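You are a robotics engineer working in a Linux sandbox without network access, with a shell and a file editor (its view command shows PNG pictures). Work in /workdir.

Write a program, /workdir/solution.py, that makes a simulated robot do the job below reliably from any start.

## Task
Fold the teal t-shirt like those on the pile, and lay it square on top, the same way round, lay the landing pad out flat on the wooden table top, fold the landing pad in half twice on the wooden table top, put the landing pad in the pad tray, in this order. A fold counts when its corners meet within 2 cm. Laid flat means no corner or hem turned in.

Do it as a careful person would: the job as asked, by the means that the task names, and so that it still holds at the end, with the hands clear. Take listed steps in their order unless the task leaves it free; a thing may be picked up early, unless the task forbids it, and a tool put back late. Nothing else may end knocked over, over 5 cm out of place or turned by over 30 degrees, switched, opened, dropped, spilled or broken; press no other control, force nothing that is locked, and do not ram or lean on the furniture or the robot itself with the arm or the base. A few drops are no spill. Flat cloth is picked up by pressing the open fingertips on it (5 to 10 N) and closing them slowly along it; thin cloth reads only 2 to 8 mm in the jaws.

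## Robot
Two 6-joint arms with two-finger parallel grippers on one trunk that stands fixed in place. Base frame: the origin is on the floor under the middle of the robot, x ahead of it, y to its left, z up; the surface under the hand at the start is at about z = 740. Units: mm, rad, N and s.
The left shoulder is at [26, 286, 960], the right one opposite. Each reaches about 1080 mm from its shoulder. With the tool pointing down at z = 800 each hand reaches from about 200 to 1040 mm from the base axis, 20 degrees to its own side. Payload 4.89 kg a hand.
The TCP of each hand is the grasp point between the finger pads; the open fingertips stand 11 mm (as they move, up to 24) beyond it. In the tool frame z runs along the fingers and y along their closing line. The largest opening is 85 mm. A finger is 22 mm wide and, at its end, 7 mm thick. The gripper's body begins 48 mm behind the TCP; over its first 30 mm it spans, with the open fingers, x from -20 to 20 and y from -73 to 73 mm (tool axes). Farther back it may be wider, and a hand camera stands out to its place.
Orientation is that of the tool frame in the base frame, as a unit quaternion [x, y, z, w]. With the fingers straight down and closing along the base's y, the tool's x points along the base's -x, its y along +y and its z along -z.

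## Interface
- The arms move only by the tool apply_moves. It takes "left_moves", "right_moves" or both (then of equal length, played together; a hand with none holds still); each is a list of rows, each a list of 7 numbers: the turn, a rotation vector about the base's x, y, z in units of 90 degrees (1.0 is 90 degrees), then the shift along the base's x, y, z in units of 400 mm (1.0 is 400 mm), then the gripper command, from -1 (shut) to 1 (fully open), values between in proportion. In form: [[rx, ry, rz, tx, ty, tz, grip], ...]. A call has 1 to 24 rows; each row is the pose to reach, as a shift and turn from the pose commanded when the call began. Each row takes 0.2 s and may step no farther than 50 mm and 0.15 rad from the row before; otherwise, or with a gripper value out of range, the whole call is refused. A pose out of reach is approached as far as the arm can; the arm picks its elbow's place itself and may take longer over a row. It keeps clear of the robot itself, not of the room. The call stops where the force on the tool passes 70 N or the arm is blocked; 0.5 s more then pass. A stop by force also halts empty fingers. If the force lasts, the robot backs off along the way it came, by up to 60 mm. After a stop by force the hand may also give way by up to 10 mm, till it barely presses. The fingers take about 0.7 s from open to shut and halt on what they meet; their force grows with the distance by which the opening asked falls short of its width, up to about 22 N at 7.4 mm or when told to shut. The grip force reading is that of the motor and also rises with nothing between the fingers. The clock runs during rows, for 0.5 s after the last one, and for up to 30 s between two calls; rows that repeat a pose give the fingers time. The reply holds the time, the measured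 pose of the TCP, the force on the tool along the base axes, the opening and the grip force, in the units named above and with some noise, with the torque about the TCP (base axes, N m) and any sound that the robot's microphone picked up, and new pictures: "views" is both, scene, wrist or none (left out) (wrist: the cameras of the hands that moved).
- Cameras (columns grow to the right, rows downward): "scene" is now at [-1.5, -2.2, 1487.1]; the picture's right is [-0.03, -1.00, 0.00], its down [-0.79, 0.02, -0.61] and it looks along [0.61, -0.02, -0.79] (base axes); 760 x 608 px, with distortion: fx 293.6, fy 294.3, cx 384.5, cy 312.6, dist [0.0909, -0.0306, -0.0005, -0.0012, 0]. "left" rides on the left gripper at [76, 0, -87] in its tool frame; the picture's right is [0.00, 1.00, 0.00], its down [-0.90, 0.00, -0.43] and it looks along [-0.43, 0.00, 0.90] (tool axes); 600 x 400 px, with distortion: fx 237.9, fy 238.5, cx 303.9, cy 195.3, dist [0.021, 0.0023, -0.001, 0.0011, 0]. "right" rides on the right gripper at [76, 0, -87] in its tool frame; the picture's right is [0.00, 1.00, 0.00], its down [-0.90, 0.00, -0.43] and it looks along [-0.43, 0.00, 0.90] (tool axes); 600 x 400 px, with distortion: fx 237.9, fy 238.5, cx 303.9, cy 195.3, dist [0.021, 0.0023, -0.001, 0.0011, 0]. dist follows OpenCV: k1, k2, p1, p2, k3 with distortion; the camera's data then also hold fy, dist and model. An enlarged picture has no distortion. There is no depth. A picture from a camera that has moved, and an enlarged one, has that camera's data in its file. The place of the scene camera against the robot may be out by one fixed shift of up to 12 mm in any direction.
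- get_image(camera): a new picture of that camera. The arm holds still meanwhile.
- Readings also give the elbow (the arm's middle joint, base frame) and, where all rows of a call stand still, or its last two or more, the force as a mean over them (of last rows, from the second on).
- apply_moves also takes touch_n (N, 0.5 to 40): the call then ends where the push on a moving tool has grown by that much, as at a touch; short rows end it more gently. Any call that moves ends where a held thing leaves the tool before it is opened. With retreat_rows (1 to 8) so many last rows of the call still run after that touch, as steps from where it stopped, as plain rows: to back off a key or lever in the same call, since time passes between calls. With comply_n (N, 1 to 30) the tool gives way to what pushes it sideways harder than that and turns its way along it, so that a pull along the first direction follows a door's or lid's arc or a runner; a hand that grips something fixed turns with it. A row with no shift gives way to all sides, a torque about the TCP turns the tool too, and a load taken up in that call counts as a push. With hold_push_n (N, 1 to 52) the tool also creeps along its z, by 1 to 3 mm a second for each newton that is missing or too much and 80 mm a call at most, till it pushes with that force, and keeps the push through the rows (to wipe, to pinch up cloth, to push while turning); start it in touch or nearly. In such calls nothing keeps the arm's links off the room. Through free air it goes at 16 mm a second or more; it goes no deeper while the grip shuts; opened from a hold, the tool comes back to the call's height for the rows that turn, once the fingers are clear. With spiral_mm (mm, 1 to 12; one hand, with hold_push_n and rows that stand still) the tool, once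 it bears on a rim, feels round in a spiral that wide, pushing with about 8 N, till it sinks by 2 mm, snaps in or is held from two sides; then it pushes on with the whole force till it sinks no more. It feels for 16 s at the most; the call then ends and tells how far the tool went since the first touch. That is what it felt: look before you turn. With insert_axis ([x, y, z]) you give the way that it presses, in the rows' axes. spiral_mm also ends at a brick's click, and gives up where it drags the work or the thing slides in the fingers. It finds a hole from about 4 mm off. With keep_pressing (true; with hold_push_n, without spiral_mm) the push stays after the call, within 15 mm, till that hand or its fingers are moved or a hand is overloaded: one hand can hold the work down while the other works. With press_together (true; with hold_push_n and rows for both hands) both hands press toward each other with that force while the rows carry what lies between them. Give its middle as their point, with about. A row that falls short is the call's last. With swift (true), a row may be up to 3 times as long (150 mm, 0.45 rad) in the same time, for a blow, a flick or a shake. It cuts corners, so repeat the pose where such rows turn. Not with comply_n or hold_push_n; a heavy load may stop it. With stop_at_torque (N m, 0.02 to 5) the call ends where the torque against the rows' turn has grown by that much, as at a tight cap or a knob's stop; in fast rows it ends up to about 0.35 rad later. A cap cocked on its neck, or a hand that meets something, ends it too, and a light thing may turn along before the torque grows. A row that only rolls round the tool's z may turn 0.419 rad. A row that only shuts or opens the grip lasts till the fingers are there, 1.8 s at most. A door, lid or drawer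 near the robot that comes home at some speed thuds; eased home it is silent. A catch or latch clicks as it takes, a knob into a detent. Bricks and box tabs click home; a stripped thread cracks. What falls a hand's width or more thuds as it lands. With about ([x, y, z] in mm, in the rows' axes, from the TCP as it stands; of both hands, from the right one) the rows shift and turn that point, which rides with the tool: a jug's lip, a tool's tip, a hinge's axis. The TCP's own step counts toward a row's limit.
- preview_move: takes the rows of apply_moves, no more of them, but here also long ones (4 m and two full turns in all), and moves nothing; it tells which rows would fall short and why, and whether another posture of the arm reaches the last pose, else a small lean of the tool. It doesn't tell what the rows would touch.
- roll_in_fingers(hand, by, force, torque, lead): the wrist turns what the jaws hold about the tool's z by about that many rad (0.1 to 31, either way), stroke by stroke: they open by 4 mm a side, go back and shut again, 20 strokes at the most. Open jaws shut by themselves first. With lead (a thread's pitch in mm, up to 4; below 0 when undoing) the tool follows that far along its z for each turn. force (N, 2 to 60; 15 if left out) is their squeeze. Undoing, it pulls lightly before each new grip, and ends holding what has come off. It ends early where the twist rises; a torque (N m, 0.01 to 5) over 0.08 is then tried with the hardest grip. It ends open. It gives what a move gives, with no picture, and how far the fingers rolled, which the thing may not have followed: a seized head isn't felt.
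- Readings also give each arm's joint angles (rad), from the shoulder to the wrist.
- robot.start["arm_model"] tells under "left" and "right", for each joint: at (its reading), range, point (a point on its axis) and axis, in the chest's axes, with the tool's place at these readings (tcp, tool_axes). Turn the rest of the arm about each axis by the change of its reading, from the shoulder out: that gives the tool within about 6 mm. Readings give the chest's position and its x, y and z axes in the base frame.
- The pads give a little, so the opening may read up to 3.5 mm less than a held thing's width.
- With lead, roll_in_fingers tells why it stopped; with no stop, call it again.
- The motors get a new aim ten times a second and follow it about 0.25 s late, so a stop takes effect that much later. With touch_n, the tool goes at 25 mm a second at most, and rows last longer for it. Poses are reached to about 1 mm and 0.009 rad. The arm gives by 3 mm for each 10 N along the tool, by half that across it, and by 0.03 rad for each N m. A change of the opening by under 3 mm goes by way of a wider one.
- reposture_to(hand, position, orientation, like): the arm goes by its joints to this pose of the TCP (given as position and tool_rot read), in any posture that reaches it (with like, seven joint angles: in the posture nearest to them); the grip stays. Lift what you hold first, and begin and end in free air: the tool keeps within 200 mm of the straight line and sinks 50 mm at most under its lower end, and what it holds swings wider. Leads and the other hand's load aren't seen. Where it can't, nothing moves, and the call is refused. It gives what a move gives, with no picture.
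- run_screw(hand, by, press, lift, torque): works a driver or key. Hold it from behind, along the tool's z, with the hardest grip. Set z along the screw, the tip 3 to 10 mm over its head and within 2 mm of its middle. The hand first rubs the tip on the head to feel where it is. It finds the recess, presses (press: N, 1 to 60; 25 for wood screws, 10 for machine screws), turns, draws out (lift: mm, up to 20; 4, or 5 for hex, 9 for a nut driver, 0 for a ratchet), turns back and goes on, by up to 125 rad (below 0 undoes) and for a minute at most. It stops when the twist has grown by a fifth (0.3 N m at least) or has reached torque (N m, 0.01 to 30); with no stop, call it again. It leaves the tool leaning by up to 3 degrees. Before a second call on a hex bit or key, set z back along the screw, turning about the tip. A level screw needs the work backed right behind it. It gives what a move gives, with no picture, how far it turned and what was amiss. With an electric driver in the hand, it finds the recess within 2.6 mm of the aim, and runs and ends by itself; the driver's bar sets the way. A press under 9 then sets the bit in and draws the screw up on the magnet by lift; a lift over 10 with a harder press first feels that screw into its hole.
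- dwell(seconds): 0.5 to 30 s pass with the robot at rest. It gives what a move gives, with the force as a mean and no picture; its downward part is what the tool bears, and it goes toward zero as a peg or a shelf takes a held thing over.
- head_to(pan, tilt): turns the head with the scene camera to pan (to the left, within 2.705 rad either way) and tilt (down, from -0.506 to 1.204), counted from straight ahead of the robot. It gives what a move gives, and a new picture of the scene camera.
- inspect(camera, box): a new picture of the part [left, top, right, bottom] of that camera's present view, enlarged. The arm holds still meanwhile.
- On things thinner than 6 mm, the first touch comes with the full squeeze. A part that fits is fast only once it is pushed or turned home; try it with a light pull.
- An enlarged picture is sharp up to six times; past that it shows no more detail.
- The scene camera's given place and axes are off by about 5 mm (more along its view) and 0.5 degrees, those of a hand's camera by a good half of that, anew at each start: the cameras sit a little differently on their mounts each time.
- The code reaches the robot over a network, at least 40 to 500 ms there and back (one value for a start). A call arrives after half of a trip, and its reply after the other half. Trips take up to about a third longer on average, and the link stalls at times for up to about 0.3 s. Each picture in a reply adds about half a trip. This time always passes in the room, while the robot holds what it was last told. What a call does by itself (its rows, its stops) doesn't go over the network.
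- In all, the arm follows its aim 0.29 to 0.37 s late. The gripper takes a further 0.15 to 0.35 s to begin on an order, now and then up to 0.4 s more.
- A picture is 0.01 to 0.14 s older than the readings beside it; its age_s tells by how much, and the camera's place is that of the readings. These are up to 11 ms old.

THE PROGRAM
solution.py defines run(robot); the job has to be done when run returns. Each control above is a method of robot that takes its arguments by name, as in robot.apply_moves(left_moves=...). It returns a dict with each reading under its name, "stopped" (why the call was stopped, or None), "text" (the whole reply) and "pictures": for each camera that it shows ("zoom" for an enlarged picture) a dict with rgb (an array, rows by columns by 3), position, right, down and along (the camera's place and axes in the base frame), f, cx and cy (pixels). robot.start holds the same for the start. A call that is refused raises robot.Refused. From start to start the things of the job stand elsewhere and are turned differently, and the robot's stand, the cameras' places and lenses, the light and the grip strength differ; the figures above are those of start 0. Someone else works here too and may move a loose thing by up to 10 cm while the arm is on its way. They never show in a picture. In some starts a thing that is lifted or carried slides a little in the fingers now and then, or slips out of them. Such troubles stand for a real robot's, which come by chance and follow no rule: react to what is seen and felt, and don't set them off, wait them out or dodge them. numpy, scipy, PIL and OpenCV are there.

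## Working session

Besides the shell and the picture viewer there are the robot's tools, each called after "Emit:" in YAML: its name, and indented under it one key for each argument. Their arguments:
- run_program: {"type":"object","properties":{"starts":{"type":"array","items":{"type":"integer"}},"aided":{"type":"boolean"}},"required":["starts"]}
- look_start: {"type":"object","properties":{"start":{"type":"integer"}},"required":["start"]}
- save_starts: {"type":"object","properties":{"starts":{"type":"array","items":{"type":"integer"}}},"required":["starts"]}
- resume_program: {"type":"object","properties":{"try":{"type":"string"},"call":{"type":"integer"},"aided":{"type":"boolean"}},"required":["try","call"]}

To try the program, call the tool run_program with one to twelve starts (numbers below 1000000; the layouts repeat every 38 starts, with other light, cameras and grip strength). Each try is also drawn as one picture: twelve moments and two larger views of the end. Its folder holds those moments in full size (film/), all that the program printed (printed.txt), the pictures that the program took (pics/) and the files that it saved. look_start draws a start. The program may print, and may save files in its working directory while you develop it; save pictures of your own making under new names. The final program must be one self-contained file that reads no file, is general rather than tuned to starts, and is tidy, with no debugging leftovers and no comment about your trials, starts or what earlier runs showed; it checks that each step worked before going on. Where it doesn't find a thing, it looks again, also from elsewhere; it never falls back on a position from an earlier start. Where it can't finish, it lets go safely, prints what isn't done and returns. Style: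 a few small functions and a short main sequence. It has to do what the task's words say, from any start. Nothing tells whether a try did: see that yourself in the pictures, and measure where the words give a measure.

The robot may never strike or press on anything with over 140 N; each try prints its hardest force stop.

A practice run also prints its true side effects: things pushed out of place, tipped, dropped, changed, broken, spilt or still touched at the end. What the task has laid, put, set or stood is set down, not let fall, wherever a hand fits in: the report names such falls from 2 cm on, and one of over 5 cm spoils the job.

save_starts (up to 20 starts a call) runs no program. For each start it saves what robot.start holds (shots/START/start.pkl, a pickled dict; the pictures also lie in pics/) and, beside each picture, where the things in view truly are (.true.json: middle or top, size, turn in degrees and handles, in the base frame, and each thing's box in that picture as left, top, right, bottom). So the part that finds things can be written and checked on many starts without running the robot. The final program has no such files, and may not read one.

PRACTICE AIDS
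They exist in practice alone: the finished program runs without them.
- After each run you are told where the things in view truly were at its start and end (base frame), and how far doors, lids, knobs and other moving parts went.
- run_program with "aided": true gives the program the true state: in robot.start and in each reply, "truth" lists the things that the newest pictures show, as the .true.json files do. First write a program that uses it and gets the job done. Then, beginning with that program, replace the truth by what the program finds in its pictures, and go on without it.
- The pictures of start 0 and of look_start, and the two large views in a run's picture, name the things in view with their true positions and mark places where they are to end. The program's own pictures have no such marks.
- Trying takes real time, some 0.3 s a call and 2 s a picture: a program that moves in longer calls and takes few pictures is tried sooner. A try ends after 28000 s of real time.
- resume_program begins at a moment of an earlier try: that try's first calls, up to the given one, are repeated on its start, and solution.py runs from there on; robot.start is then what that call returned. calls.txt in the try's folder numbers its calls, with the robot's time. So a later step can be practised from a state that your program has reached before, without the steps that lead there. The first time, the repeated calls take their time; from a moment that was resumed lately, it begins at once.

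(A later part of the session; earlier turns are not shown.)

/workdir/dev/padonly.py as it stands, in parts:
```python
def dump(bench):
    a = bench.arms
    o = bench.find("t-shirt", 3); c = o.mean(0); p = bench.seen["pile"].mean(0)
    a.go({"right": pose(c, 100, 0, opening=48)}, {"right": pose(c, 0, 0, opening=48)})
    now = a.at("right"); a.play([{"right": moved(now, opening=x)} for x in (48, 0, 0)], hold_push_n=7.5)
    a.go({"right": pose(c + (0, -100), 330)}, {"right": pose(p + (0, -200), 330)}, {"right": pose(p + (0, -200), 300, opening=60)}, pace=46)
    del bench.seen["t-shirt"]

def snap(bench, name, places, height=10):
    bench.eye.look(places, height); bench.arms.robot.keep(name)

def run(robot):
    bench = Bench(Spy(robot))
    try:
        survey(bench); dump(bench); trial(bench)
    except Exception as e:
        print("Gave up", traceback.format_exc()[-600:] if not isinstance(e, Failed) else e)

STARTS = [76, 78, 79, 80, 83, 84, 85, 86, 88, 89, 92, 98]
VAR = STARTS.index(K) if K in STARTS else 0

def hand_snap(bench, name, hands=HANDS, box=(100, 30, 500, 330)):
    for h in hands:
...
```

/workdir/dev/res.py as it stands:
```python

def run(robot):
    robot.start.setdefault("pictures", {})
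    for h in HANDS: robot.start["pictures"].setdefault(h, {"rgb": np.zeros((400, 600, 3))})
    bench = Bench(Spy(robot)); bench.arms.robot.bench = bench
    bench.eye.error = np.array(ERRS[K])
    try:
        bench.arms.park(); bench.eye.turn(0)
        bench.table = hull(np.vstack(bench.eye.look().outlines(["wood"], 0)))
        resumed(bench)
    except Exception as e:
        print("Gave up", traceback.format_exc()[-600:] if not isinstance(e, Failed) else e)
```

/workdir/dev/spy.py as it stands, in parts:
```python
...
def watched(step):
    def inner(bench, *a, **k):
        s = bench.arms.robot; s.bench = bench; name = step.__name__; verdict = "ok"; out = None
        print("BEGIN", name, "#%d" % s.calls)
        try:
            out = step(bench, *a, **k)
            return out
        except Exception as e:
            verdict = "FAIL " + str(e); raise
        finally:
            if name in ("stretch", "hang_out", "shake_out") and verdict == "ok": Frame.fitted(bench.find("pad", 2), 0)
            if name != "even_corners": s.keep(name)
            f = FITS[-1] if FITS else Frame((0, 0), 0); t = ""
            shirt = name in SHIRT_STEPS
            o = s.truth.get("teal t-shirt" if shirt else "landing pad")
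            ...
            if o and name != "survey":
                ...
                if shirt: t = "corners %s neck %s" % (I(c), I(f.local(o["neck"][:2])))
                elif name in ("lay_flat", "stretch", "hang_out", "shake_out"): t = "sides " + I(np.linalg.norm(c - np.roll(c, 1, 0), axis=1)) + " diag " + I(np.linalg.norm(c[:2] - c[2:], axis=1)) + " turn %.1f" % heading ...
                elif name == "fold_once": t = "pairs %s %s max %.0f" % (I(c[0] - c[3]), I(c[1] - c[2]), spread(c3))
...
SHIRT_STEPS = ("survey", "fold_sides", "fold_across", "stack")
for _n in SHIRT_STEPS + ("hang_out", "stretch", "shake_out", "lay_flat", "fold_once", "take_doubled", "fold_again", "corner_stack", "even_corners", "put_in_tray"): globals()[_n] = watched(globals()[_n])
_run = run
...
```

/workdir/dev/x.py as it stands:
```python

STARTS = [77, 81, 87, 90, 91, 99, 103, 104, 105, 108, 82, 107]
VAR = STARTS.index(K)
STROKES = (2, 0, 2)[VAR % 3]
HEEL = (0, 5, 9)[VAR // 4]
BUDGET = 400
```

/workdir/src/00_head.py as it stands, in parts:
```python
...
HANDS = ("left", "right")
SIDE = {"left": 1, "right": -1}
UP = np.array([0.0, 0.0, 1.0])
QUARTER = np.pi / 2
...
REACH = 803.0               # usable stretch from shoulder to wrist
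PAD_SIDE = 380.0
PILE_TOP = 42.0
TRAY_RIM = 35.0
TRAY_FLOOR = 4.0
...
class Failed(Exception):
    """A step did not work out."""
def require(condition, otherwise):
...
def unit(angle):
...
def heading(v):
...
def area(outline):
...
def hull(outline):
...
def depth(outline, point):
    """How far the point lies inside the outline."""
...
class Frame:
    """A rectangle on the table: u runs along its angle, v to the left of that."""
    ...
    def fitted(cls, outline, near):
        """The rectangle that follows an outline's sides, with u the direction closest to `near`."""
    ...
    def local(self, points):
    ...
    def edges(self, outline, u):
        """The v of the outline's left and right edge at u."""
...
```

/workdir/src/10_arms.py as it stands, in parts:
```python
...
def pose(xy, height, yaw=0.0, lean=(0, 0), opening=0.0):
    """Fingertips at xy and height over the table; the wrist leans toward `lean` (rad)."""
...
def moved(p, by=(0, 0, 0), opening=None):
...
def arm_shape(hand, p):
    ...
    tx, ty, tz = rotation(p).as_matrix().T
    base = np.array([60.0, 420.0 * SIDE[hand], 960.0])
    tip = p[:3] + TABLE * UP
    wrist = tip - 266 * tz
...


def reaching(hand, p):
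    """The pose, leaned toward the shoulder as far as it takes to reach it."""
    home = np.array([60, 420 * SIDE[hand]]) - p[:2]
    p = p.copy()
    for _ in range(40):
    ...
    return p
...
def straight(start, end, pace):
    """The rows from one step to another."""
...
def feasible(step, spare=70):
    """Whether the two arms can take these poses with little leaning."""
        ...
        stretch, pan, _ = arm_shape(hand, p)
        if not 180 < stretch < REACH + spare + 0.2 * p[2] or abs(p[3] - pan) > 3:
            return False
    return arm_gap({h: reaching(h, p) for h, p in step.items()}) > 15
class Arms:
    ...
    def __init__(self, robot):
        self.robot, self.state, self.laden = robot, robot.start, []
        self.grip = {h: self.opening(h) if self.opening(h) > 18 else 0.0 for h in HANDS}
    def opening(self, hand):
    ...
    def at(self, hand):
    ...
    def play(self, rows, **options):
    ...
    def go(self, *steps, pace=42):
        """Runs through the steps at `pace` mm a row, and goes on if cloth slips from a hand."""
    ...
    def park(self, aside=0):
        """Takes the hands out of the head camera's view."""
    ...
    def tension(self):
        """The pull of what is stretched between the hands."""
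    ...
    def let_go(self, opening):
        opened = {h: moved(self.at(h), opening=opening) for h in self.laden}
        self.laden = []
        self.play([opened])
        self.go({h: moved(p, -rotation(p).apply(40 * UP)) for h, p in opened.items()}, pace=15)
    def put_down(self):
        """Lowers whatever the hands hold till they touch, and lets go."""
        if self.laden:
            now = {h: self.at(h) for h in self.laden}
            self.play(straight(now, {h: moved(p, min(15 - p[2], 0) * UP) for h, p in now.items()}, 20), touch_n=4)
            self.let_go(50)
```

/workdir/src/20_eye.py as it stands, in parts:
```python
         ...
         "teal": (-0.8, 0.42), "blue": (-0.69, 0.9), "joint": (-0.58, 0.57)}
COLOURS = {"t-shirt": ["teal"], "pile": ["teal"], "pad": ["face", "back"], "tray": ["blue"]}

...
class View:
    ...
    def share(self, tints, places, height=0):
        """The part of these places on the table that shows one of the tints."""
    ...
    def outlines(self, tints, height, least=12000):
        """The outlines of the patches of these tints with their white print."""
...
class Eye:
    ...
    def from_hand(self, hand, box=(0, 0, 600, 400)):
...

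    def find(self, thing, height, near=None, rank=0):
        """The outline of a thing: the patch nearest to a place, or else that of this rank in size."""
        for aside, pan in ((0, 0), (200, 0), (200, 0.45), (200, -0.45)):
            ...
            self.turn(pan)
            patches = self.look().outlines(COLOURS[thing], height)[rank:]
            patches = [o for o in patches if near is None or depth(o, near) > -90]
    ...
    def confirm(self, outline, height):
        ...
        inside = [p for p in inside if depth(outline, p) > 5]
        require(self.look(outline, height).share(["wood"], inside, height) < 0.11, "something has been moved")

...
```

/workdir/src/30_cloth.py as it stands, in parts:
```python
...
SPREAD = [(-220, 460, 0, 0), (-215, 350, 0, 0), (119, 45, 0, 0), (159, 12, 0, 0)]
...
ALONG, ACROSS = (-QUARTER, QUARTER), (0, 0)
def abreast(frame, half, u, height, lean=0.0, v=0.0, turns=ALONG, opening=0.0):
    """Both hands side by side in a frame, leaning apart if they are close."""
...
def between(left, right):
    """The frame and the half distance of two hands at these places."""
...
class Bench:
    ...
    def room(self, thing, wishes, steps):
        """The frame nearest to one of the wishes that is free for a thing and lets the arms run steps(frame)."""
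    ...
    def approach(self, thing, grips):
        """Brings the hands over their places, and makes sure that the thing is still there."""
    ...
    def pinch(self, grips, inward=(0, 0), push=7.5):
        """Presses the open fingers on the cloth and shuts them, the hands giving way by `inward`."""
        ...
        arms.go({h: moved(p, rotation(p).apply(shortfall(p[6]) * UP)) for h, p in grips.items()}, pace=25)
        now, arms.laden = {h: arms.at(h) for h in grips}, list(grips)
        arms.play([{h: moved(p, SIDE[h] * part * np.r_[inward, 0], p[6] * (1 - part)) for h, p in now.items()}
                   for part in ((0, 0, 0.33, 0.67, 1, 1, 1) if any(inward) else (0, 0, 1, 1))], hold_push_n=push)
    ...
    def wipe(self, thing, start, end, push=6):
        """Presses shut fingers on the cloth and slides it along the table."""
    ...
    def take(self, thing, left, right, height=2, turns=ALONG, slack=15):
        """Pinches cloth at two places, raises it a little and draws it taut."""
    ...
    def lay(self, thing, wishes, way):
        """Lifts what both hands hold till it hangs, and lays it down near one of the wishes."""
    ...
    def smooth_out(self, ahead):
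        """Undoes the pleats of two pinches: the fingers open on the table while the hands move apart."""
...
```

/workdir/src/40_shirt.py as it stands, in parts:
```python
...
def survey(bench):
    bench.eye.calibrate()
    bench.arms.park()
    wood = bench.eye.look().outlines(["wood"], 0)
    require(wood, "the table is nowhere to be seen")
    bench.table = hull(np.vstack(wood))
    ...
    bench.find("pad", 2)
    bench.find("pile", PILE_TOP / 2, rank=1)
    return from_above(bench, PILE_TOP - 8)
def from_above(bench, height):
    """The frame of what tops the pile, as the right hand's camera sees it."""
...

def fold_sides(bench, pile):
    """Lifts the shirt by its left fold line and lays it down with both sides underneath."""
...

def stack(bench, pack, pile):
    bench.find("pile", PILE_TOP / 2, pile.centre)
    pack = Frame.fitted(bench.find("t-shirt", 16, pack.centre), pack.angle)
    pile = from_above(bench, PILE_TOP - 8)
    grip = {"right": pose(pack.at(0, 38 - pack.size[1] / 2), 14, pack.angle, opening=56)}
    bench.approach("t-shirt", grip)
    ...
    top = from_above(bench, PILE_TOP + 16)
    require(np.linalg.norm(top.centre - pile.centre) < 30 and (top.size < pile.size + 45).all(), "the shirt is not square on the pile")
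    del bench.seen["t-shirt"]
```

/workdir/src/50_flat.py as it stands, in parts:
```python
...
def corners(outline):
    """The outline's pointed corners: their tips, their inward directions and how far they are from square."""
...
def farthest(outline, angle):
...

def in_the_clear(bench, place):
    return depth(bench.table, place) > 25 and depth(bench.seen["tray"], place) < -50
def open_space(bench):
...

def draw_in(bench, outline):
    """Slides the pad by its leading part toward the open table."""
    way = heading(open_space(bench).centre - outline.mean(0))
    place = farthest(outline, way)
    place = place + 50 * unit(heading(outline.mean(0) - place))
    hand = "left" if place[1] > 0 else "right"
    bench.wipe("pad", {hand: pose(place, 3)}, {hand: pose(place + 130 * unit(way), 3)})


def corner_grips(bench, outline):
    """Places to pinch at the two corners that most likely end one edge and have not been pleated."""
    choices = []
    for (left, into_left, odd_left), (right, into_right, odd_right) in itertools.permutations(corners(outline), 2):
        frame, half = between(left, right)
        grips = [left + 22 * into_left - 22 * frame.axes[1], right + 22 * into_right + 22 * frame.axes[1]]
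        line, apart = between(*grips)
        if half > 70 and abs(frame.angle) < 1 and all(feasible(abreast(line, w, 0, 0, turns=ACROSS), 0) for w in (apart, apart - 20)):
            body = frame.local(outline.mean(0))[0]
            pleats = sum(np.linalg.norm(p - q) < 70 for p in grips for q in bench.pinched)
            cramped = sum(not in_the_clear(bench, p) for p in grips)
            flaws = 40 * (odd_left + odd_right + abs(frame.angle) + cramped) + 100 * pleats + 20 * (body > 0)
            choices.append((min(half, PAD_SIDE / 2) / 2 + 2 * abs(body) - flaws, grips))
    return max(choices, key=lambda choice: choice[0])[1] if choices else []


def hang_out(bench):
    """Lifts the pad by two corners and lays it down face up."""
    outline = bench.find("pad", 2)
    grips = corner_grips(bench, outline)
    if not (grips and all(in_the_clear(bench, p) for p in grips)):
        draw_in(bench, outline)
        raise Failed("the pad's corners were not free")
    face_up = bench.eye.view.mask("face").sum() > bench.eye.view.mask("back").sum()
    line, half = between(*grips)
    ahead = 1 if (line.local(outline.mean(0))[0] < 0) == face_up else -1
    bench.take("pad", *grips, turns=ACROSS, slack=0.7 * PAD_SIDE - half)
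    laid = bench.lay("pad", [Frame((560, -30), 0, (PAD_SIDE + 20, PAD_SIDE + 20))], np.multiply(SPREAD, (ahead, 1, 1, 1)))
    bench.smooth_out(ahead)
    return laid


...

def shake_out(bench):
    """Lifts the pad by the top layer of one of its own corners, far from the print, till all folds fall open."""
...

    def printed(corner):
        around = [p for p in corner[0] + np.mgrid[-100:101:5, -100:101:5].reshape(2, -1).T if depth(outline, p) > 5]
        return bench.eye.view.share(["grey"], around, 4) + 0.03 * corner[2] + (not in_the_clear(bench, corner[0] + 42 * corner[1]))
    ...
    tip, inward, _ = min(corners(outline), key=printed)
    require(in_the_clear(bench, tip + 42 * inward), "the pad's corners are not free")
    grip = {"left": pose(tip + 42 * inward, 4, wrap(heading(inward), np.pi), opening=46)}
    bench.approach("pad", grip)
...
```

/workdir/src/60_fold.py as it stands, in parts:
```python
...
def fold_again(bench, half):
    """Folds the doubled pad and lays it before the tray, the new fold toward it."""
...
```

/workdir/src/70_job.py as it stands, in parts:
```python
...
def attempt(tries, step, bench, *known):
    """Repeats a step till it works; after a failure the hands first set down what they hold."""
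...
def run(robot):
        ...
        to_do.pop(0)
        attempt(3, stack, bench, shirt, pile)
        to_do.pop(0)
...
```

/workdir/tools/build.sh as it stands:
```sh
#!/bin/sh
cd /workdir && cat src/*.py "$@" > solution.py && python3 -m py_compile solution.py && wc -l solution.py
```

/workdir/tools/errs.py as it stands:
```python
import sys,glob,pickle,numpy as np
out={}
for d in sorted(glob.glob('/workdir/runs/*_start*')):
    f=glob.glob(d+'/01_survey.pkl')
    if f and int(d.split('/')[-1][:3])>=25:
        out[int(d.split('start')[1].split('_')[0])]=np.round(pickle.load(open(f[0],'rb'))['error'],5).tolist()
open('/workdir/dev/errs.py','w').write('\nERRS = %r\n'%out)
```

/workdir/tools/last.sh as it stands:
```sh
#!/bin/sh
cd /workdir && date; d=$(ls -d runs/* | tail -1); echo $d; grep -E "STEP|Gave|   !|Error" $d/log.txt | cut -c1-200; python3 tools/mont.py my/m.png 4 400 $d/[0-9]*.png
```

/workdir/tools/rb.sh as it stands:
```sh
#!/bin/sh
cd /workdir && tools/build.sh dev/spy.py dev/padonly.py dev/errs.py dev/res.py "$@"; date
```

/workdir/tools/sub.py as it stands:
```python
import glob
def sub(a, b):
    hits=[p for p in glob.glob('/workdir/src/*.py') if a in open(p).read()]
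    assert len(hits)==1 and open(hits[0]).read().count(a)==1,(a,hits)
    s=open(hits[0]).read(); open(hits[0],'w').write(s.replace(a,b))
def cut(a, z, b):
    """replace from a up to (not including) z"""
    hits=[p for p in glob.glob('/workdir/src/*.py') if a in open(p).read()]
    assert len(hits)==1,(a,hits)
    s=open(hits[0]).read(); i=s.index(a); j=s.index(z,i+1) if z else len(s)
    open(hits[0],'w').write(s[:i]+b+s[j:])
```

View /workdir/my/m.png

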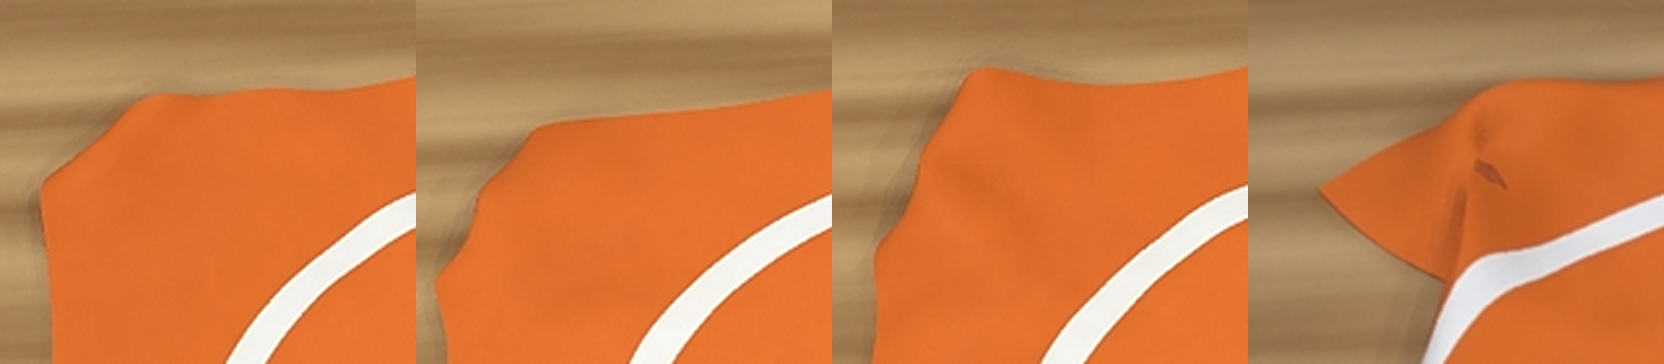

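```bash
cd /workdir
cat > /tmp/e.py <<'E'
exec(open('/workdir/tools/sub.py').read())
sub('''        if not 180 < stretch < REACH + spare + 0.2 * p[2] or abs(p[3] - pan) > 3:
''','''        cramped = np.linalg.norm(p[:2] - SHOULDER[hand][:2]) < 308
        if cramped or stretch > REACH + spare + 0.2 * p[2] or abs(p[3] - pan) > 3:
''')
sub('''    base = np.array([60.0, 420.0 * SIDE[hand], 960.0])
''','''    base = SHOULDER[hand]
''')
sub('''    home = np.array([60, 420 * SIDE[hand]]) - p[:2]
''','''    home = SHOULDER[hand][:2] - p[:2]
''')
sub('''UP = np.array''','''SHOULDER = {hand: np.array([60.0, 420.0 * side, 960.0]) for hand, side in SIDE.items()}
UP = np.array''')
sub('''robot, robot.start, []''','''robot, robot.start, {}''')
sub('''        self.laden = []
''','''        self.laden = {}
''')
cut('''        """Lowers whatever the hands''','''            self.play(straight(now''','''        """Takes whatever the hands hold back to where it lay, lowers it till they touch, and lets go."""
        if self.laden:
            self.go({h: np.r_[p[:2], self.at(h)[2], p[3:6], 0] for h, p in self.laden.items()})
            now = {h: self.at(h) for h in self.laden}
''')
sub('''        now, arms.laden = {h: arms.at(h) for h in grips}, list(grips)
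''','''        now = arms.laden = {h: arms.at(h) for h in grips}
''')
cut('''    bench.find("pile", PILE_TOP / 2, rank=1)''','''def fold_sides''','''    bench.find("t-shirt", 3)
    return find_pile(bench, PILE_TOP - 8)


def find_pile(bench, height):
    """The frame of what tops the pile, as the right hand's camera sees it from above."""
    def seen_from(place):
        bench.arms.go({"right": pose(place + (25, 0), 290, 0, (0.1, 0), 85)})
        patches = bench.eye.from_hand("right").outlines(COLOURS["t-shirt"], height)
        return [o for o in patches if "t-shirt" not in bench.seen or depth(bench.seen["t-shirt"], o.mean(0)) < -40]
    for place in np.array([(520, -650), (600, -400), (650, -100)]):
        for rough in seen_from(place):
            for outline in seen_from(rough.mean(0)):
                if depth(outline, rough.mean(0)) > 0:
                    bench.seen["pile"] = outline
                    return Frame.fitted(outline, 0)
    raise Failed("the pile is nowhere to be seen")


''')
sub('''    bench.find("pile", PILE_TOP / 2, pile.centre)
''','')
sub('''    pile = from_above(bench, PILE_TOP - 8)
''','''    pile = find_pile(bench, PILE_TOP - 8)
''')
sub('''    bench.arms.park()
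    top = from_above(bench, PILE_TOP + 16)
''','''    del bench.seen["t-shirt"]
    bench.arms.park()
    top = find_pile(bench, PILE_TOP + 16)
''')
sub('''on the pile")
    del bench.seen["t-shirt"]
''','''on the pile")
''')
sub('def stack(bench, pack, pile):','def stack(bench, pack):')
sub('stack, bench, shirt, pile)','stack, bench, shirt)')
sub('"pile": ["teal"], ','')
sub('''    def find(self, thing, height, near=None, rank=0):
        """The outline of a thing: the patch nearest to a place, or else that of this rank in size."""''','''    def find(self, thing, height, near=None):
        """The outline of a thing: the patch of its colour that is nearest to a place, or else the largest."""''')
sub('height)[rank:]','height)')
sub('''    def find(self, thing, height, near=None, rank=0):
        self.seen[thing] = self.eye.find(thing, height, near, rank)''','''    def find(self, thing, height, near=None):
        self.seen[thing] = self.eye.find(thing, height, near)''')
cut('def draw_in(','def shake_out','''def draw_in(bench, outline):
    """Slides the pad by its leading part toward the open table, holding the tray down if the two touch."""
    way = heading(open_space(bench).centre - outline.mean(0))
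    place = farthest(outline, way)
    place = place + 50 * unit(heading(outline.mean(0) - place))
    tray, holding = bench.seen["tray"], {}
    if max(depth(tray, p) for p in outline) > -25:
        holding = {"left": pose(tray.mean(0) + 70 * unit(heading(outline.mean(0) - tray.mean(0))), TRAY_FLOOR + 2)}
    hand = "left" if place[1] > 0 and not holding else "right"
    bench.wipe("pad", {**holding, hand: pose(place, 3)}, {**holding, hand: pose(place + 130 * unit(way), 3)}, 10)


def draw_out(bench, outline):
    """Opens a gathered pad by sliding its two near corners apart, as standing folds may hide the far ones."""
    line, half = between(*(farthest(outline, a) - 20 * unit(a) for a in (1.5 * QUARTER, 2.5 * QUARTER)))

    def apart(frame):
        return [abreast(frame, PAD_SIDE / 2 - 12, 0, 3, turns=ACROSS)]
    goal = bench.room("pad", [Frame(line.at(10, -120), line.angle, (40, PAD_SIDE))], apart)
    bench.wipe("pad", abreast(line, half, 0, 3, turns=ACROSS), *apart(goal), 5)


def corner_grips(bench, outline):
    """Places to pinch at the two corners that most likely end one edge and have not been pleated."""
    choices = []
    outer = [corner for corner in corners(outline) if depth(hull(outline), corner[0]) < 5]
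    for (left, into_left, odd_left), (right, into_right, odd_right) in itertools.permutations(outer, 2):
        frame, half = between(left, right)
        grips = [left + 22 * into_left - 22 * frame.axes[1], right + 22 * into_right + 22 * frame.axes[1]]
        line, apart = between(*grips)
        if 70 < half < 210 and abs(frame.angle) < 1 and all(feasible(abreast(line, apart - w, 0, 0, turns=ACROSS), 0) for w in (0, 20)):
            body = frame.local(outline)[:, 0]
            pleats = sum(np.linalg.norm(p - q) < 70 for p in grips for q in bench.pinched)
            cramped = sum(not in_the_clear(bench, p) for p in grips)
            flaws = 40 * (odd_left + odd_right + abs(frame.angle) + cramped) + 100 * pleats + 20 * (body.mean() > 0)
            choices.append((2 * half - 2 * min(body.max(), -body.min()) - flaws, grips))
    return max(choices, key=lambda choice: choice[0])[1] if choices else []


def hang_out(bench):
    """Lifts the pad by two corners and lays it down face up."""
    outline = bench.find("pad", 2)
    grips = corner_grips(bench, outline)
    if not (grips and all(in_the_clear(bench, p) for p in grips)):
        draw_in(bench, outline)
        raise Failed("the pad's corners were not free")
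    line, half = between(*grips)
    face_up = printed(bench, outline, outline.mean(0)) > 0.03
    ahead = 1 if (line.local(outline.mean(0))[0] < 0) == face_up else -1
    bench.take("pad", *grips, turns=ACROSS, slack=0.7 * PAD_SIDE - half)
    laid = bench.lay("pad", [Frame((560, -30), 0, (PAD_SIDE + 20, PAD_SIDE + 20))], np.multiply(SPREAD, (ahead, 1, 1, 1)))
    bench.smooth_out(ahead)
    return laid


def lay_flat(bench):
    bench.find("tray", TRAY_RIM - 10)
    outline = bench.find("pad", 2)
    if area(outline) < 0.45 * PAD_SIDE ** 2:
        draw_out(bench, outline)
    laid = attempt(4, hang_out, bench)
    outline = bench.find("pad", 2)
    flat = Frame.fitted(outline, laid.angle)
    rim = Frame(flat.centre, flat.angle, (PAD_SIDE, PAD_SIDE)).rim()
    require(min(depth(outline, p) for p in rim) > -20 and area(outline) > 0.95 * PAD_SIDE ** 2, "the pad does not lie flat")
    return flat


''')
cut('''
    def printed(corner):''','''    require(in_the_clear(bench, tip + 42''','''    free = [corner for corner in corners(outline) if in_the_clear(bench, corner[0] + 42 * corner[1])]
    require(free, "the pad's corners are not free")
    tip, inward, _ = min(free, key=lambda corner: printed(bench, outline, corner[0]) + 0.03 * corner[2])
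''')
sub('''    require(in_the_clear(bench, tip + 42 * inward), "the pad's corners are not free")
''','')
sub('''def in_the_clear''','''def printed(bench, outline, place):
    """The part of the pad around a place that shows white print."""
    around = [p for p in place + np.mgrid[-100:101:5, -100:101:5].reshape(2, -1).T if depth(outline, p) > 5]
    return bench.eye.view.share(["grey"], around, 4)


def in_the_clear''')
E
python3 /tmp/e.py && sed -i 's/"hang_out", "stretch", "shake_out", "lay_flat"/"hang_out", "draw_out", "shake_out", "lay_flat"/; s/("lay_flat", "stretch", /("lay_flat", "draw_out", /; s/("stretch", "hang_out", "shake_out") and/("draw_out", "shake_out") and/' dev/spy.py && tools/build.sh dev/spy.py; grep -n -E "BEGIN (fold_again|take_doubled|even)" -B1 runs/030_start82/log.txt | cut -c1-100; grep -E "STEP|BEGIN" runs/025_start83/log.txt | cut -c1-140; grep -E "#(5[0-9]|6[0-9]) " runs/025_start83/log.txt | cut -c1-120; sed -n 50,72p runs/025_start83/calls.txt
```

```text
998 solution.py
82-STEP fold_once t=142 [552,11] -0.71 size [196,385] pairs [-4,11] [-7,6] max 12 top 13 open 0.53 o
83:BEGIN even_corners #81
--
88-STEP even_corners t=148 [552,11] -0.71 size [196,385] apart 0 corners [[-5,195],[0,-186],[6,-192]
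89:BEGIN even_corners #86
--
95-STEP even_corners t=157 [552,11] -0.71 size [196,385] apart 9 corners [[-5,195],[0,-186],[6,-192]
96:BEGIN fold_again #92
97-       #93 t=162 w=384 l [560,581,1062] F[0,0,0] o0.0 g22 r [560,-680,1064] F[0,1,1] o0.0 g21
98:BEGIN take_doubled #95
--
119-STEP fold_again t=204 [466,298] 0.44 size [207,192] corners [[6,7],[9,11],[-8,-9],[-8,-9]] max 2
120:BEGIN even_corners #115
BEGIN survey #0
STEP survey t=20 [495,-603] 0.03 size [203,174]  pile [0,-2] ok
BEGIN lay_flat #26
STEP lay_flat t=79 [571,-25] -0.04 size [385,382] sides [378,381,377,378] top 4 open 1.00 ok
BEGIN fold_once #45
STEP fold_once t=118 [549,12] -0.73 size [197,387] pairs [-17,7] [-6,3] max 19 top 20 open 0.53 ok
BEGIN roll #60
STEP pairs before [-17,7] [-6,3] bottom [-85,-80]
STEP pairs after [1,13] [-5,9] bottom [-85,-78]
STEP roll t=136 [553,9] -0.78 size [200,387] corners [[-3,197],[0,-186],[6,-194],[-4,183]] max 391 top 15 open 0.54 ok
BEGIN fold_again #68
STEP strip centres top 9.3 bottom -1.6
STEP strip low -1.7 top -14.1
STEP ridge o 5.3 3.5
STEP fold_again t=185 [466,356] 0.08 size [202,189] corners [[-9,1],[20,19],[-5,-11],[-6,-8]] max 39 top 44 open 0.27 ok
BEGIN squeeze #89
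STEP squeeze o 4.4
STEP squeeze t=206 [424,386] 0.09 size [194,187] corners [[-6,1],[5,5],[1,-4],[0,-2]] max 22 top 25 open 0.26 ok
BEGIN put_in_tray #100
STEP put before [[-108,86],[-81,95],[-102,76],[-103,82]] s [-163,72]
STEP put jogged [[-123,82],[-124,93],[-123,70],[-124,78]] [2,32,14,7]
STEP put_in_tray t=237 [756,413] 0.38 size [190,191] corners [[1,2],[3,11],[-3,-10],[-1,-3]] max 30 top 35 open 0.25 ok
       #50 t=95 w=382 l [570,144,825] F[1,0,0] o2.2 g24 r [566,-201,823] F[0,1,0] o2.1 g25
       #51 t=97 w=388 l [573,148,823] F[0,-3,0] o2.2 g25 r [565,-202,824] F[-1,4,-1] o2.1 g25
       #52 t=101 w=406 l [559,261,974] F[-3,-2,-1] o2.2 g25 r [331,-6,974] F[2,3,0] o2.1 g25
       #53 t=102 w=411 l [558,261,974] F[-2,-3,0] o2.2 g25 r [332,-7,974] F[2,3,0] o2.1 g25
       #54 t=106 w=437 l [726,86,775] F[-1,-2,9] o2.2 g25 r [499,-181,771] F[2,4,0] o2.1 g25
       #55 t=110 w=451 l [726,86,777] F[1,-1,0] o26.5 g0 r [499,-179,771] F[0,0,0] o26.4 g0
       #56 t=111 w=456 l [742,74,802] F[1,1,0] o26.5 g0 r [515,-199,803] F[1,1,0] o26.4 g0
       #57 t=118 w=465 l [572,556,1055] F[0,-1,1] o0.0 g18 r [557,-658,1058] F[0,-1,-1] o0.0 g19
       #58 t=118 w=469 l [560,580,1064] F[0,0,0] o0.0 g18 r [562,-680,1065] F[0,0,0] o0.0 g19
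       #62 t=126 w=484 l [692,83,801] F[1,0,0] o0.0 g19 r [496,-139,798] F[0,0,0] o0.0 g19
       #63 t=127 w=487 l [696,82,770] F[1,0,0] o0.0 g19 r [497,-142,769] F[0,0,0] o0.0 g18
       #64 t=131 w=502 l [734,47,814] F[0,0,0] o0.0 g19 r [531,-176,815] F[0,0,0] o0.0 g19
       #65 t=136 w=510 l [561,577,1066] F[-1,0,0] o0.0 g18 r [560,-680,1066] F[0,0,0] o0.0 g19
50 95.3 s apply_moves
51 97.0 s apply_moves
52 100.7 s apply_moves
53 102.0 s apply_moves
54 106.5 s apply_moves
55 109.6 s apply_moves
56 111.1 s apply_moves
57 117.5 s apply_moves
58 118.5 s apply_moves
59 118.8 s inspect
60 119.2 s inspect
61 119.7 s inspect
62 125.6 s apply_moves
63 126.7 s apply_moves
64 130.6 s apply_moves
65 136.3 s apply_moves
66 136.6 s inspect
67 137.0 s inspect
68 137.5 s inspect
69 137.9 s inspect
70 138.4 s inspect
71 142.5 s apply_moves
72 142.7 s inspect
```

```bash
cd /workdir && cat > dev/v31.py <<'E'

TOE, LEAN, WIDE, SCOOP, SNAP = -1, 0.0, 56, 0, True
def take_doubled(bench, half, tries):
    arms = bench.arms
    outline = bench.find("pad", 5)
    frame = Frame.fitted(outline, half.angle + QUARTER)
    left, right = frame.edges(outline, 0)
    edge = Frame(frame.at(next(tries), left), frame.angle)
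    arms.go(*({"left": pose(edge.at(0, v), z, frame.angle - QUARTER, LEAN * frame.axes[1], WIDE)} for v, z in ((-11, 130), (-31, 60))))
    view = bench.eye.from_hand("left")
    places = [edge.at(u, v) for u in range(-35, 36, 5) for v in np.arange(-50, 30, 0.5)]
    lower, upper = (80 * view.share(tints, places, 2) - 50 for tints in (["face", "back", "grey"], ["face", "grey"]))
    require(abs(lower) < 15, "something has been moved")
    on_edge = pose(edge.at(0, upper + TOE + 11), 2, frame.angle - QUARTER, LEAN * frame.axes[1], WIDE)
    if SCOOP: on_edge = pose(edge.at(0, lower - 8 - WIDE / 2), 3, frame.angle, 0.04 * frame.axes[1], WIDE)
    line, apart = between(on_edge[:2], frame.at(0, right + 6))
    grips = {**abreast(line, apart, 0, 4, opening=56), "left": on_edge}
    bench.approach("pad", grips)
    bench.pinch(grips)
    o0 = arms.opening("left")
    if SNAP: hand_snap(bench, "pinched", ["left"], (180, 90, 420, 270))
    lifted = {h: moved(p, 14 * UP, 0) for h, p in grips.items()}
    arms.go(*[lifted] * 3, pace=12)
    o1 = arms.opening("left")
    arms.go(*[abreast(line, apart, 0, 60, turns=(0 if SCOOP else -QUARTER, QUARTER))] * 3)
    print("STEP strip %.1f %.1f o %.1f %.1f %.1f r %.1f T %.1f" % (lower, upper, o0, o1, arms.opening("left"), arms.opening("right"), arms.tension()))
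    if SNAP: hand_snap(bench, "lifted", ["left"], (150, 60, 450, 285)); snap(bench, "lifted", Frame(line.centre, 0, (250, 250)).rim(), 40)
    require(arms.holding(HANDS), "slipped")
take_doubled = watched(take_doubled)

def resumed(bench):
    half = Frame.fitted(bench.find("pad", 5), -0.7)
    pack = fold_again(bench, half)
    f = Frame(pack.at(95, 95), pack.angle - QUARTER)
    bench.arms.go({"left": pose(f.at(-30), 120, f.angle, opening=85)}, {"left": pose(f.at(-50), 40, f.angle, -0.4 * f.axes[0], 85)})
    hand_snap(bench, "F", ["left"], (150, 30, 450, 255))
E
echo "BUDGET=90" > dev/x.py; python3 tools/errs.py; tools/rb.sh dev/v31.py dev/x.py
```

```text
1084 solution.py
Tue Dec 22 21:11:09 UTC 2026
```

Emit:
resume_program:
  try: "030_start82"
  call: 93
  aided: true

```text
start 82: the program ran to its end; ended at 250 s after 52 calls; force stops 1, the hardest at 70 N; side effects: none; picture: runs/031_start82/film.png
truly, at the start (base frame, mm): teal t-shirt middle [556.0, -100.0, 742.0], its own corners (two of the hem, then the upper outer ends) [[325.0, 67.0, 742.0], [325.0, -267.0, 742.0], [671.0, -352.0, 743.0], [671.0, 152.0, 743.0]], the middle of its top edge [759.0, -100.0, 742.0], 100% lying open; landing pad middle [477.0, 309.0, 741.0], its own corners [[291.0, 514.0, 741.0], [277.0, 132.0, 741.0], [653.0, 111.0, 745.0], [668.0, 492.0, 747.0]], 100% lying open; wooden table top top [655.0, -100.0, 740.0], turned -90.0 degrees; pad tray top [810.0, 490.0, 744.0], turned 25.0 degrees; pad tray middle [810.0, 490.0, 757.0], turned 25.0 degrees
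truly, at the end (base frame, mm): teal t-shirt middle [496.0, -731.0, 772.0], its own corners (two of the hem, then the upper outer ends) [[432.0, -710.0, 741.0], [461.0, -790.0, 742.0], [508.0, -774.0, 741.0], [480.0, -651.0, 741.0]], the middle of its top edge [545.0, -736.0, 742.0], 20% lying open; landing pad middle [556.0, 266.0, 746.0], its own corners [[455.0, 321.0, 741.0], [448.0, 333.0, 743.0], [423.0, 294.0, 741.0], [448.0, 316.0, 743.0]], 28% lying open; wooden table top top [655.0, -100.0, 740.0], turned -90.0 degrees; pad tray top [810.0, 490.0, 744.0], turned 25.0 degrees; pad tray middle [810.0, 490.0, 757.0], turned 25.0 degrees; folded teal t-shirt middle [495.0, -505.0, 771.0], turned -89.0 degrees; folded teal t-shirt middle [505.0, -501.0, 750.0], turned -91.0 degrees
```

```bash
cd /workdir && tools/last.sh
```

```text
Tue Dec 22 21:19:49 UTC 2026
runs/031_start82
   ! call 18 stopped in row 4 (left hand): the held thing left the tool; the commanded pose is now the measured one
STEP strip -2.4 -11.1 o 1.6 0.1 0.1 r 2.6 T 0.0
STEP take_doubled t=189 [553,11] 0.86 size [385,196] centres top 10.5 bottom 5.3 top 74 open 0.44 FAIL slipped
STEP strip -3.6 -8.5 o 4.3 4.3 3.1 r 3.2 T 0.4
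STEP take_doubled t=226 [571,-2] 0.85 size [332,196] centres top 10.2 bottom -0.7 top 101 open 0.34 ok
STEP fold_again t=245 [543,264] 0.34 size [221,189] corners [[13,1],[10,15],[-27,-14],[4,-1]] max 46 top 42 open 0.28 ok
```

View /workdir/my/m.png

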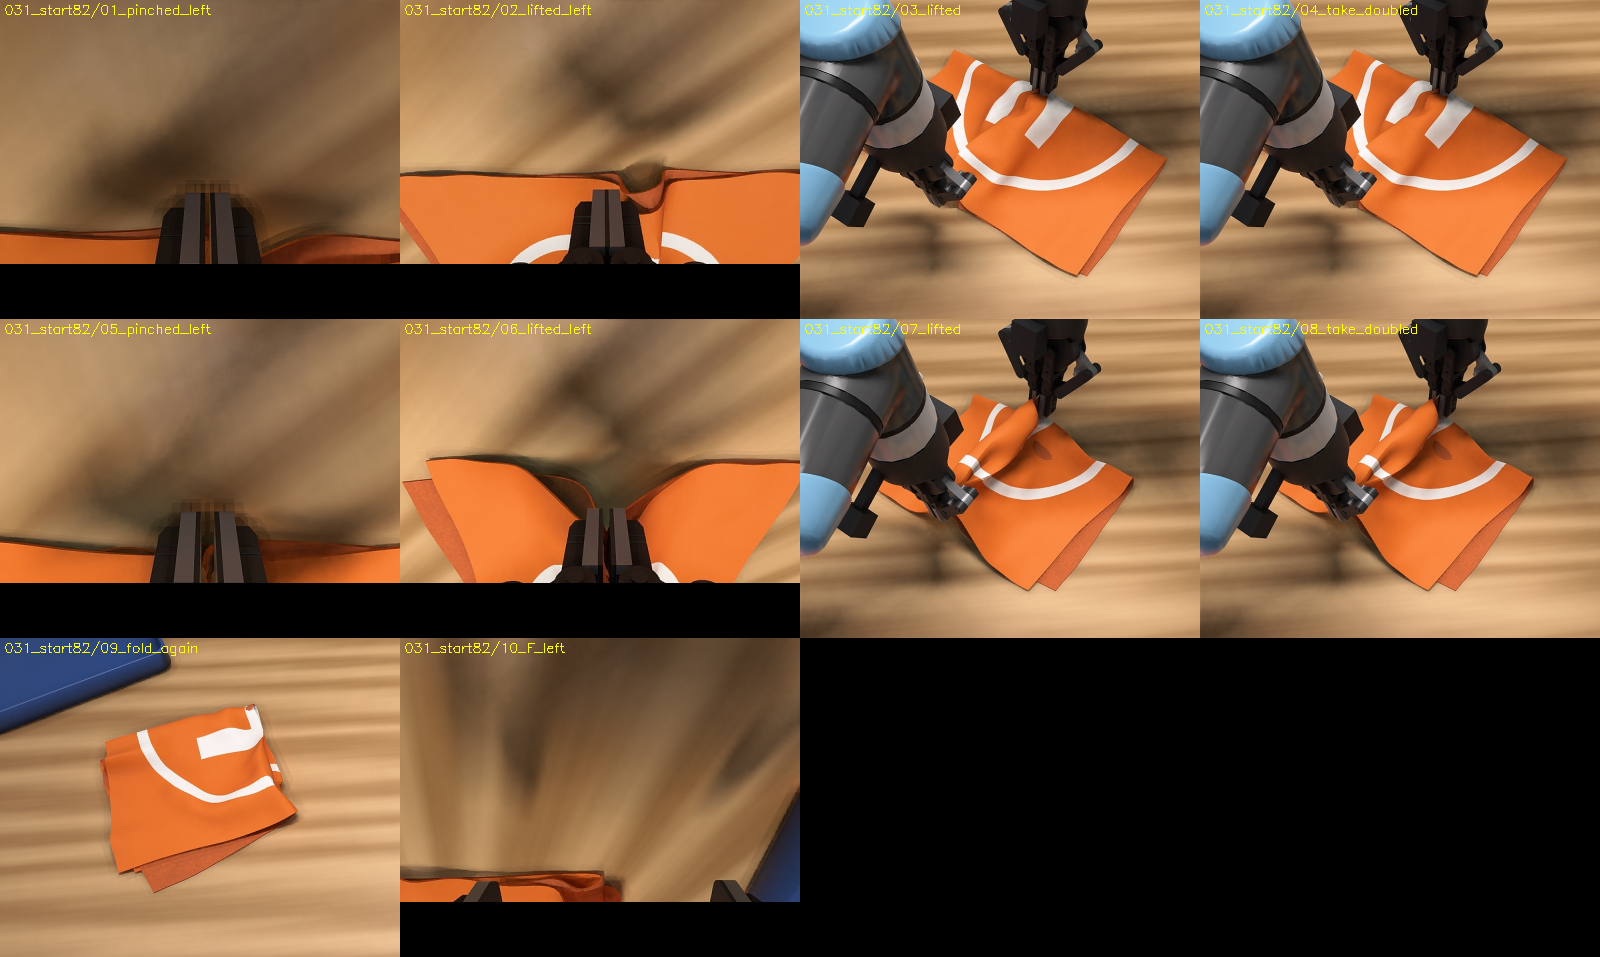

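```bash
cd /workdir && sed -i '/f = Frame(pack.at(95, 95)/,$d' dev/v31.py && cat > dev/x.py <<'E'
BUDGET=70; SCOOP=1; WIDE=44
_attempt = attempt
def attempt(n, *a): return _attempt(1, *a)
E
tools/rb.sh dev/v31.py dev/x.py
```

```text
1083 solution.py
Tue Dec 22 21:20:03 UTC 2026
```

Emit:
resume_program:
  try: "030_start82"
  call: 93
  aided: true

```text
start 82: the program ran to its end; ended at 208 s after 29 calls; force stops 0; side effects: none; picture: runs/032_start82/film.png
truly, at the start (base frame, mm): teal t-shirt middle [556.0, -100.0, 742.0], its own corners (two of the hem, then the upper outer ends) [[325.0, 67.0, 742.0], [325.0, -267.0, 742.0], [671.0, -352.0, 743.0], [671.0, 152.0, 743.0]], the middle of its top edge [759.0, -100.0, 742.0], 100% lying open; landing pad middle [477.0, 309.0, 741.0], its own corners [[291.0, 514.0, 741.0], [277.0, 132.0, 741.0], [653.0, 111.0, 745.0], [668.0, 492.0, 747.0]], 100% lying open; wooden table top top [655.0, -100.0, 740.0], turned -90.0 degrees; pad tray top [810.0, 490.0, 744.0], turned 25.0 degrees; pad tray middle [810.0, 490.0, 757.0], turned 25.0 degrees
truly, at the end (base frame, mm): teal t-shirt middle [496.0, -731.0, 772.0], its own corners (two of the hem, then the upper outer ends) [[432.0, -710.0, 741.0], [461.0, -790.0, 742.0], [508.0, -774.0, 741.0], [480.0, -651.0, 741.0]], the middle of its top edge [545.0, -736.0, 742.0], 20% lying open; landing pad middle [500.0, 257.0, 747.0], its own corners [[403.0, 328.0, 741.0], [395.0, 317.0, 744.0], [371.0, 286.0, 742.0], [384.0, 276.0, 741.0]], 28% lying open; wooden table top top [655.0, -100.0, 740.0], turned -90.0 degrees; pad tray top [810.0, 490.0, 744.0], turned 25.0 degrees; folded teal t-shirt middle [495.0, -505.0, 771.0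], turned -89.0 degrees; folded teal t-shirt middle [505.0, -501.0, 750.0], turned -91.0 degrees; pad tray middle [810.0, 490.0, 757.0], turned 25.0 degrees
```

```bash
cd /workdir && rm -f $(ls -d runs/* | tail -1)/*take_doubled.png; tools/last.sh
```

```text
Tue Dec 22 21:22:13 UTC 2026
runs/032_start82
STEP strip -2.9 -11.3 o 3.7 3.7 3.7 r 3.6 T 9.4
STEP take_doubled t=188 [553,11] 0.86 size [385,196] centres top 23.0 bottom 3.2 top 81 open 0.43 ok
STEP fold_again t=208 [491,255] 0.43 size [208,192] corners [[24,18],[12,11],[-22,-7],[-15,-22]] max 55 top 42 open 0.28 ok
```

View /workdir/my/m.png

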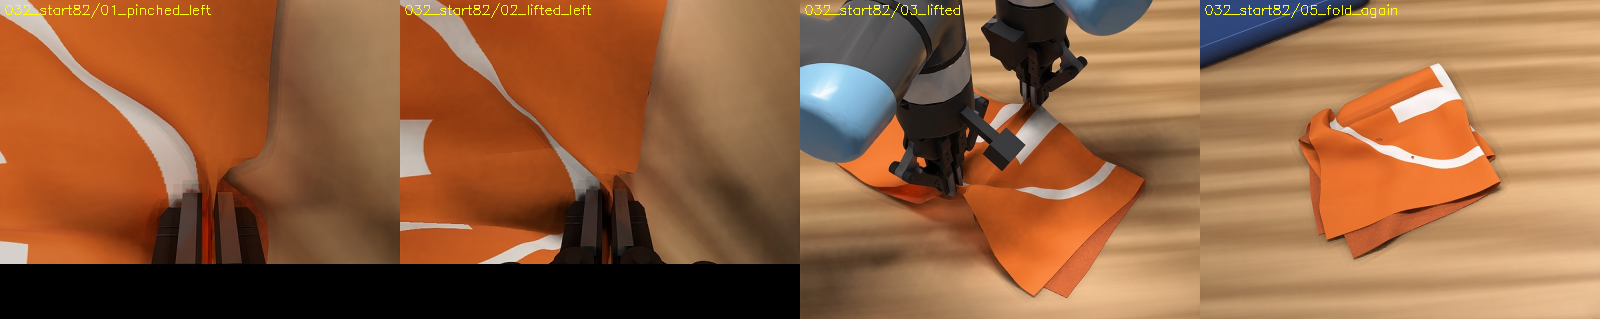

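```bash
cd /workdir && sed -i '1s/.*/BUDGET=70; TOE=-2; LEAN=-0.15/' dev/x.py; tools/rb.sh dev/v31.py dev/x.py; sed -i 's/echo $d;/echo $d; rm -f $d\/*take_doubled.png;/' tools/last.sh
```

```text
1083 solution.py
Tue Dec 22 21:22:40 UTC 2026
```

Emit:
resume_program:
  try: "030_start82"
  call: 93
  aided: true

```text
start 82: the program ran to its end; ended at 207 s after 29 calls; force stops 0; side effects: none; picture: runs/033_start82/film.png
truly, at the start (base frame, mm): teal t-shirt middle [556.0, -100.0, 742.0], its own corners (two of the hem, then the upper outer ends) [[325.0, 67.0, 742.0], [325.0, -267.0, 742.0], [671.0, -352.0, 743.0], [671.0, 152.0, 743.0]], the middle of its top edge [759.0, -100.0, 742.0], 100% lying open; landing pad middle [477.0, 309.0, 741.0], its own corners [[291.0, 514.0, 741.0], [277.0, 132.0, 741.0], [653.0, 111.0, 745.0], [668.0, 492.0, 747.0]], 100% lying open; wooden table top top [655.0, -100.0, 740.0], turned -90.0 degrees; pad tray top [810.0, 490.0, 744.0], turned 25.0 degrees; pad tray middle [810.0, 490.0, 757.0], turned 25.0 degrees
truly, at the end (base frame, mm): teal t-shirt middle [496.0, -731.0, 772.0], its own corners (two of the hem, then the upper outer ends) [[432.0, -710.0, 741.0], [461.0, -790.0, 742.0], [508.0, -774.0, 741.0], [480.0, -651.0, 741.0]], the middle of its top edge [545.0, -736.0, 742.0], 20% lying open; landing pad middle [530.0, 267.0, 747.0], its own corners [[451.0, 352.0, 741.0], [424.0, 332.0, 748.0], [416.0, 318.0, 741.0], [420.0, 320.0, 741.0]], 26% lying open; wooden table top top [655.0, -100.0, 740.0], turned -90.0 degrees; pad tray top [810.0, 490.0, 744.0], turned 25.0 degrees; folded teal t-shirt middle [495.0, -505.0, 771.0], turned -89.0 degrees; folded teal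 t-shirt middle [505.0, -501.0, 750.0], turned -91.0 degrees; pad tray middle [810.0, 490.0, 757.0], turned 25.0 degrees
```

```bash
cd /workdir && tools/last.sh
```

```text
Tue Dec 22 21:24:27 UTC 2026
runs/033_start82
STEP strip -2.6 -10.4 o 2.3 2.3 2.3 r 2.6 T 0.7
STEP take_doubled t=188 [553,11] 0.86 size [385,196] centres top 11.7 bottom 2.2 top 91 open 0.41 ok
STEP fold_again t=207 [527,265] 0.27 size [205,189] corners [[28,15],[-3,2],[-15,-9],[-10,-8]] max 49 top 35 open 0.26 ok
```

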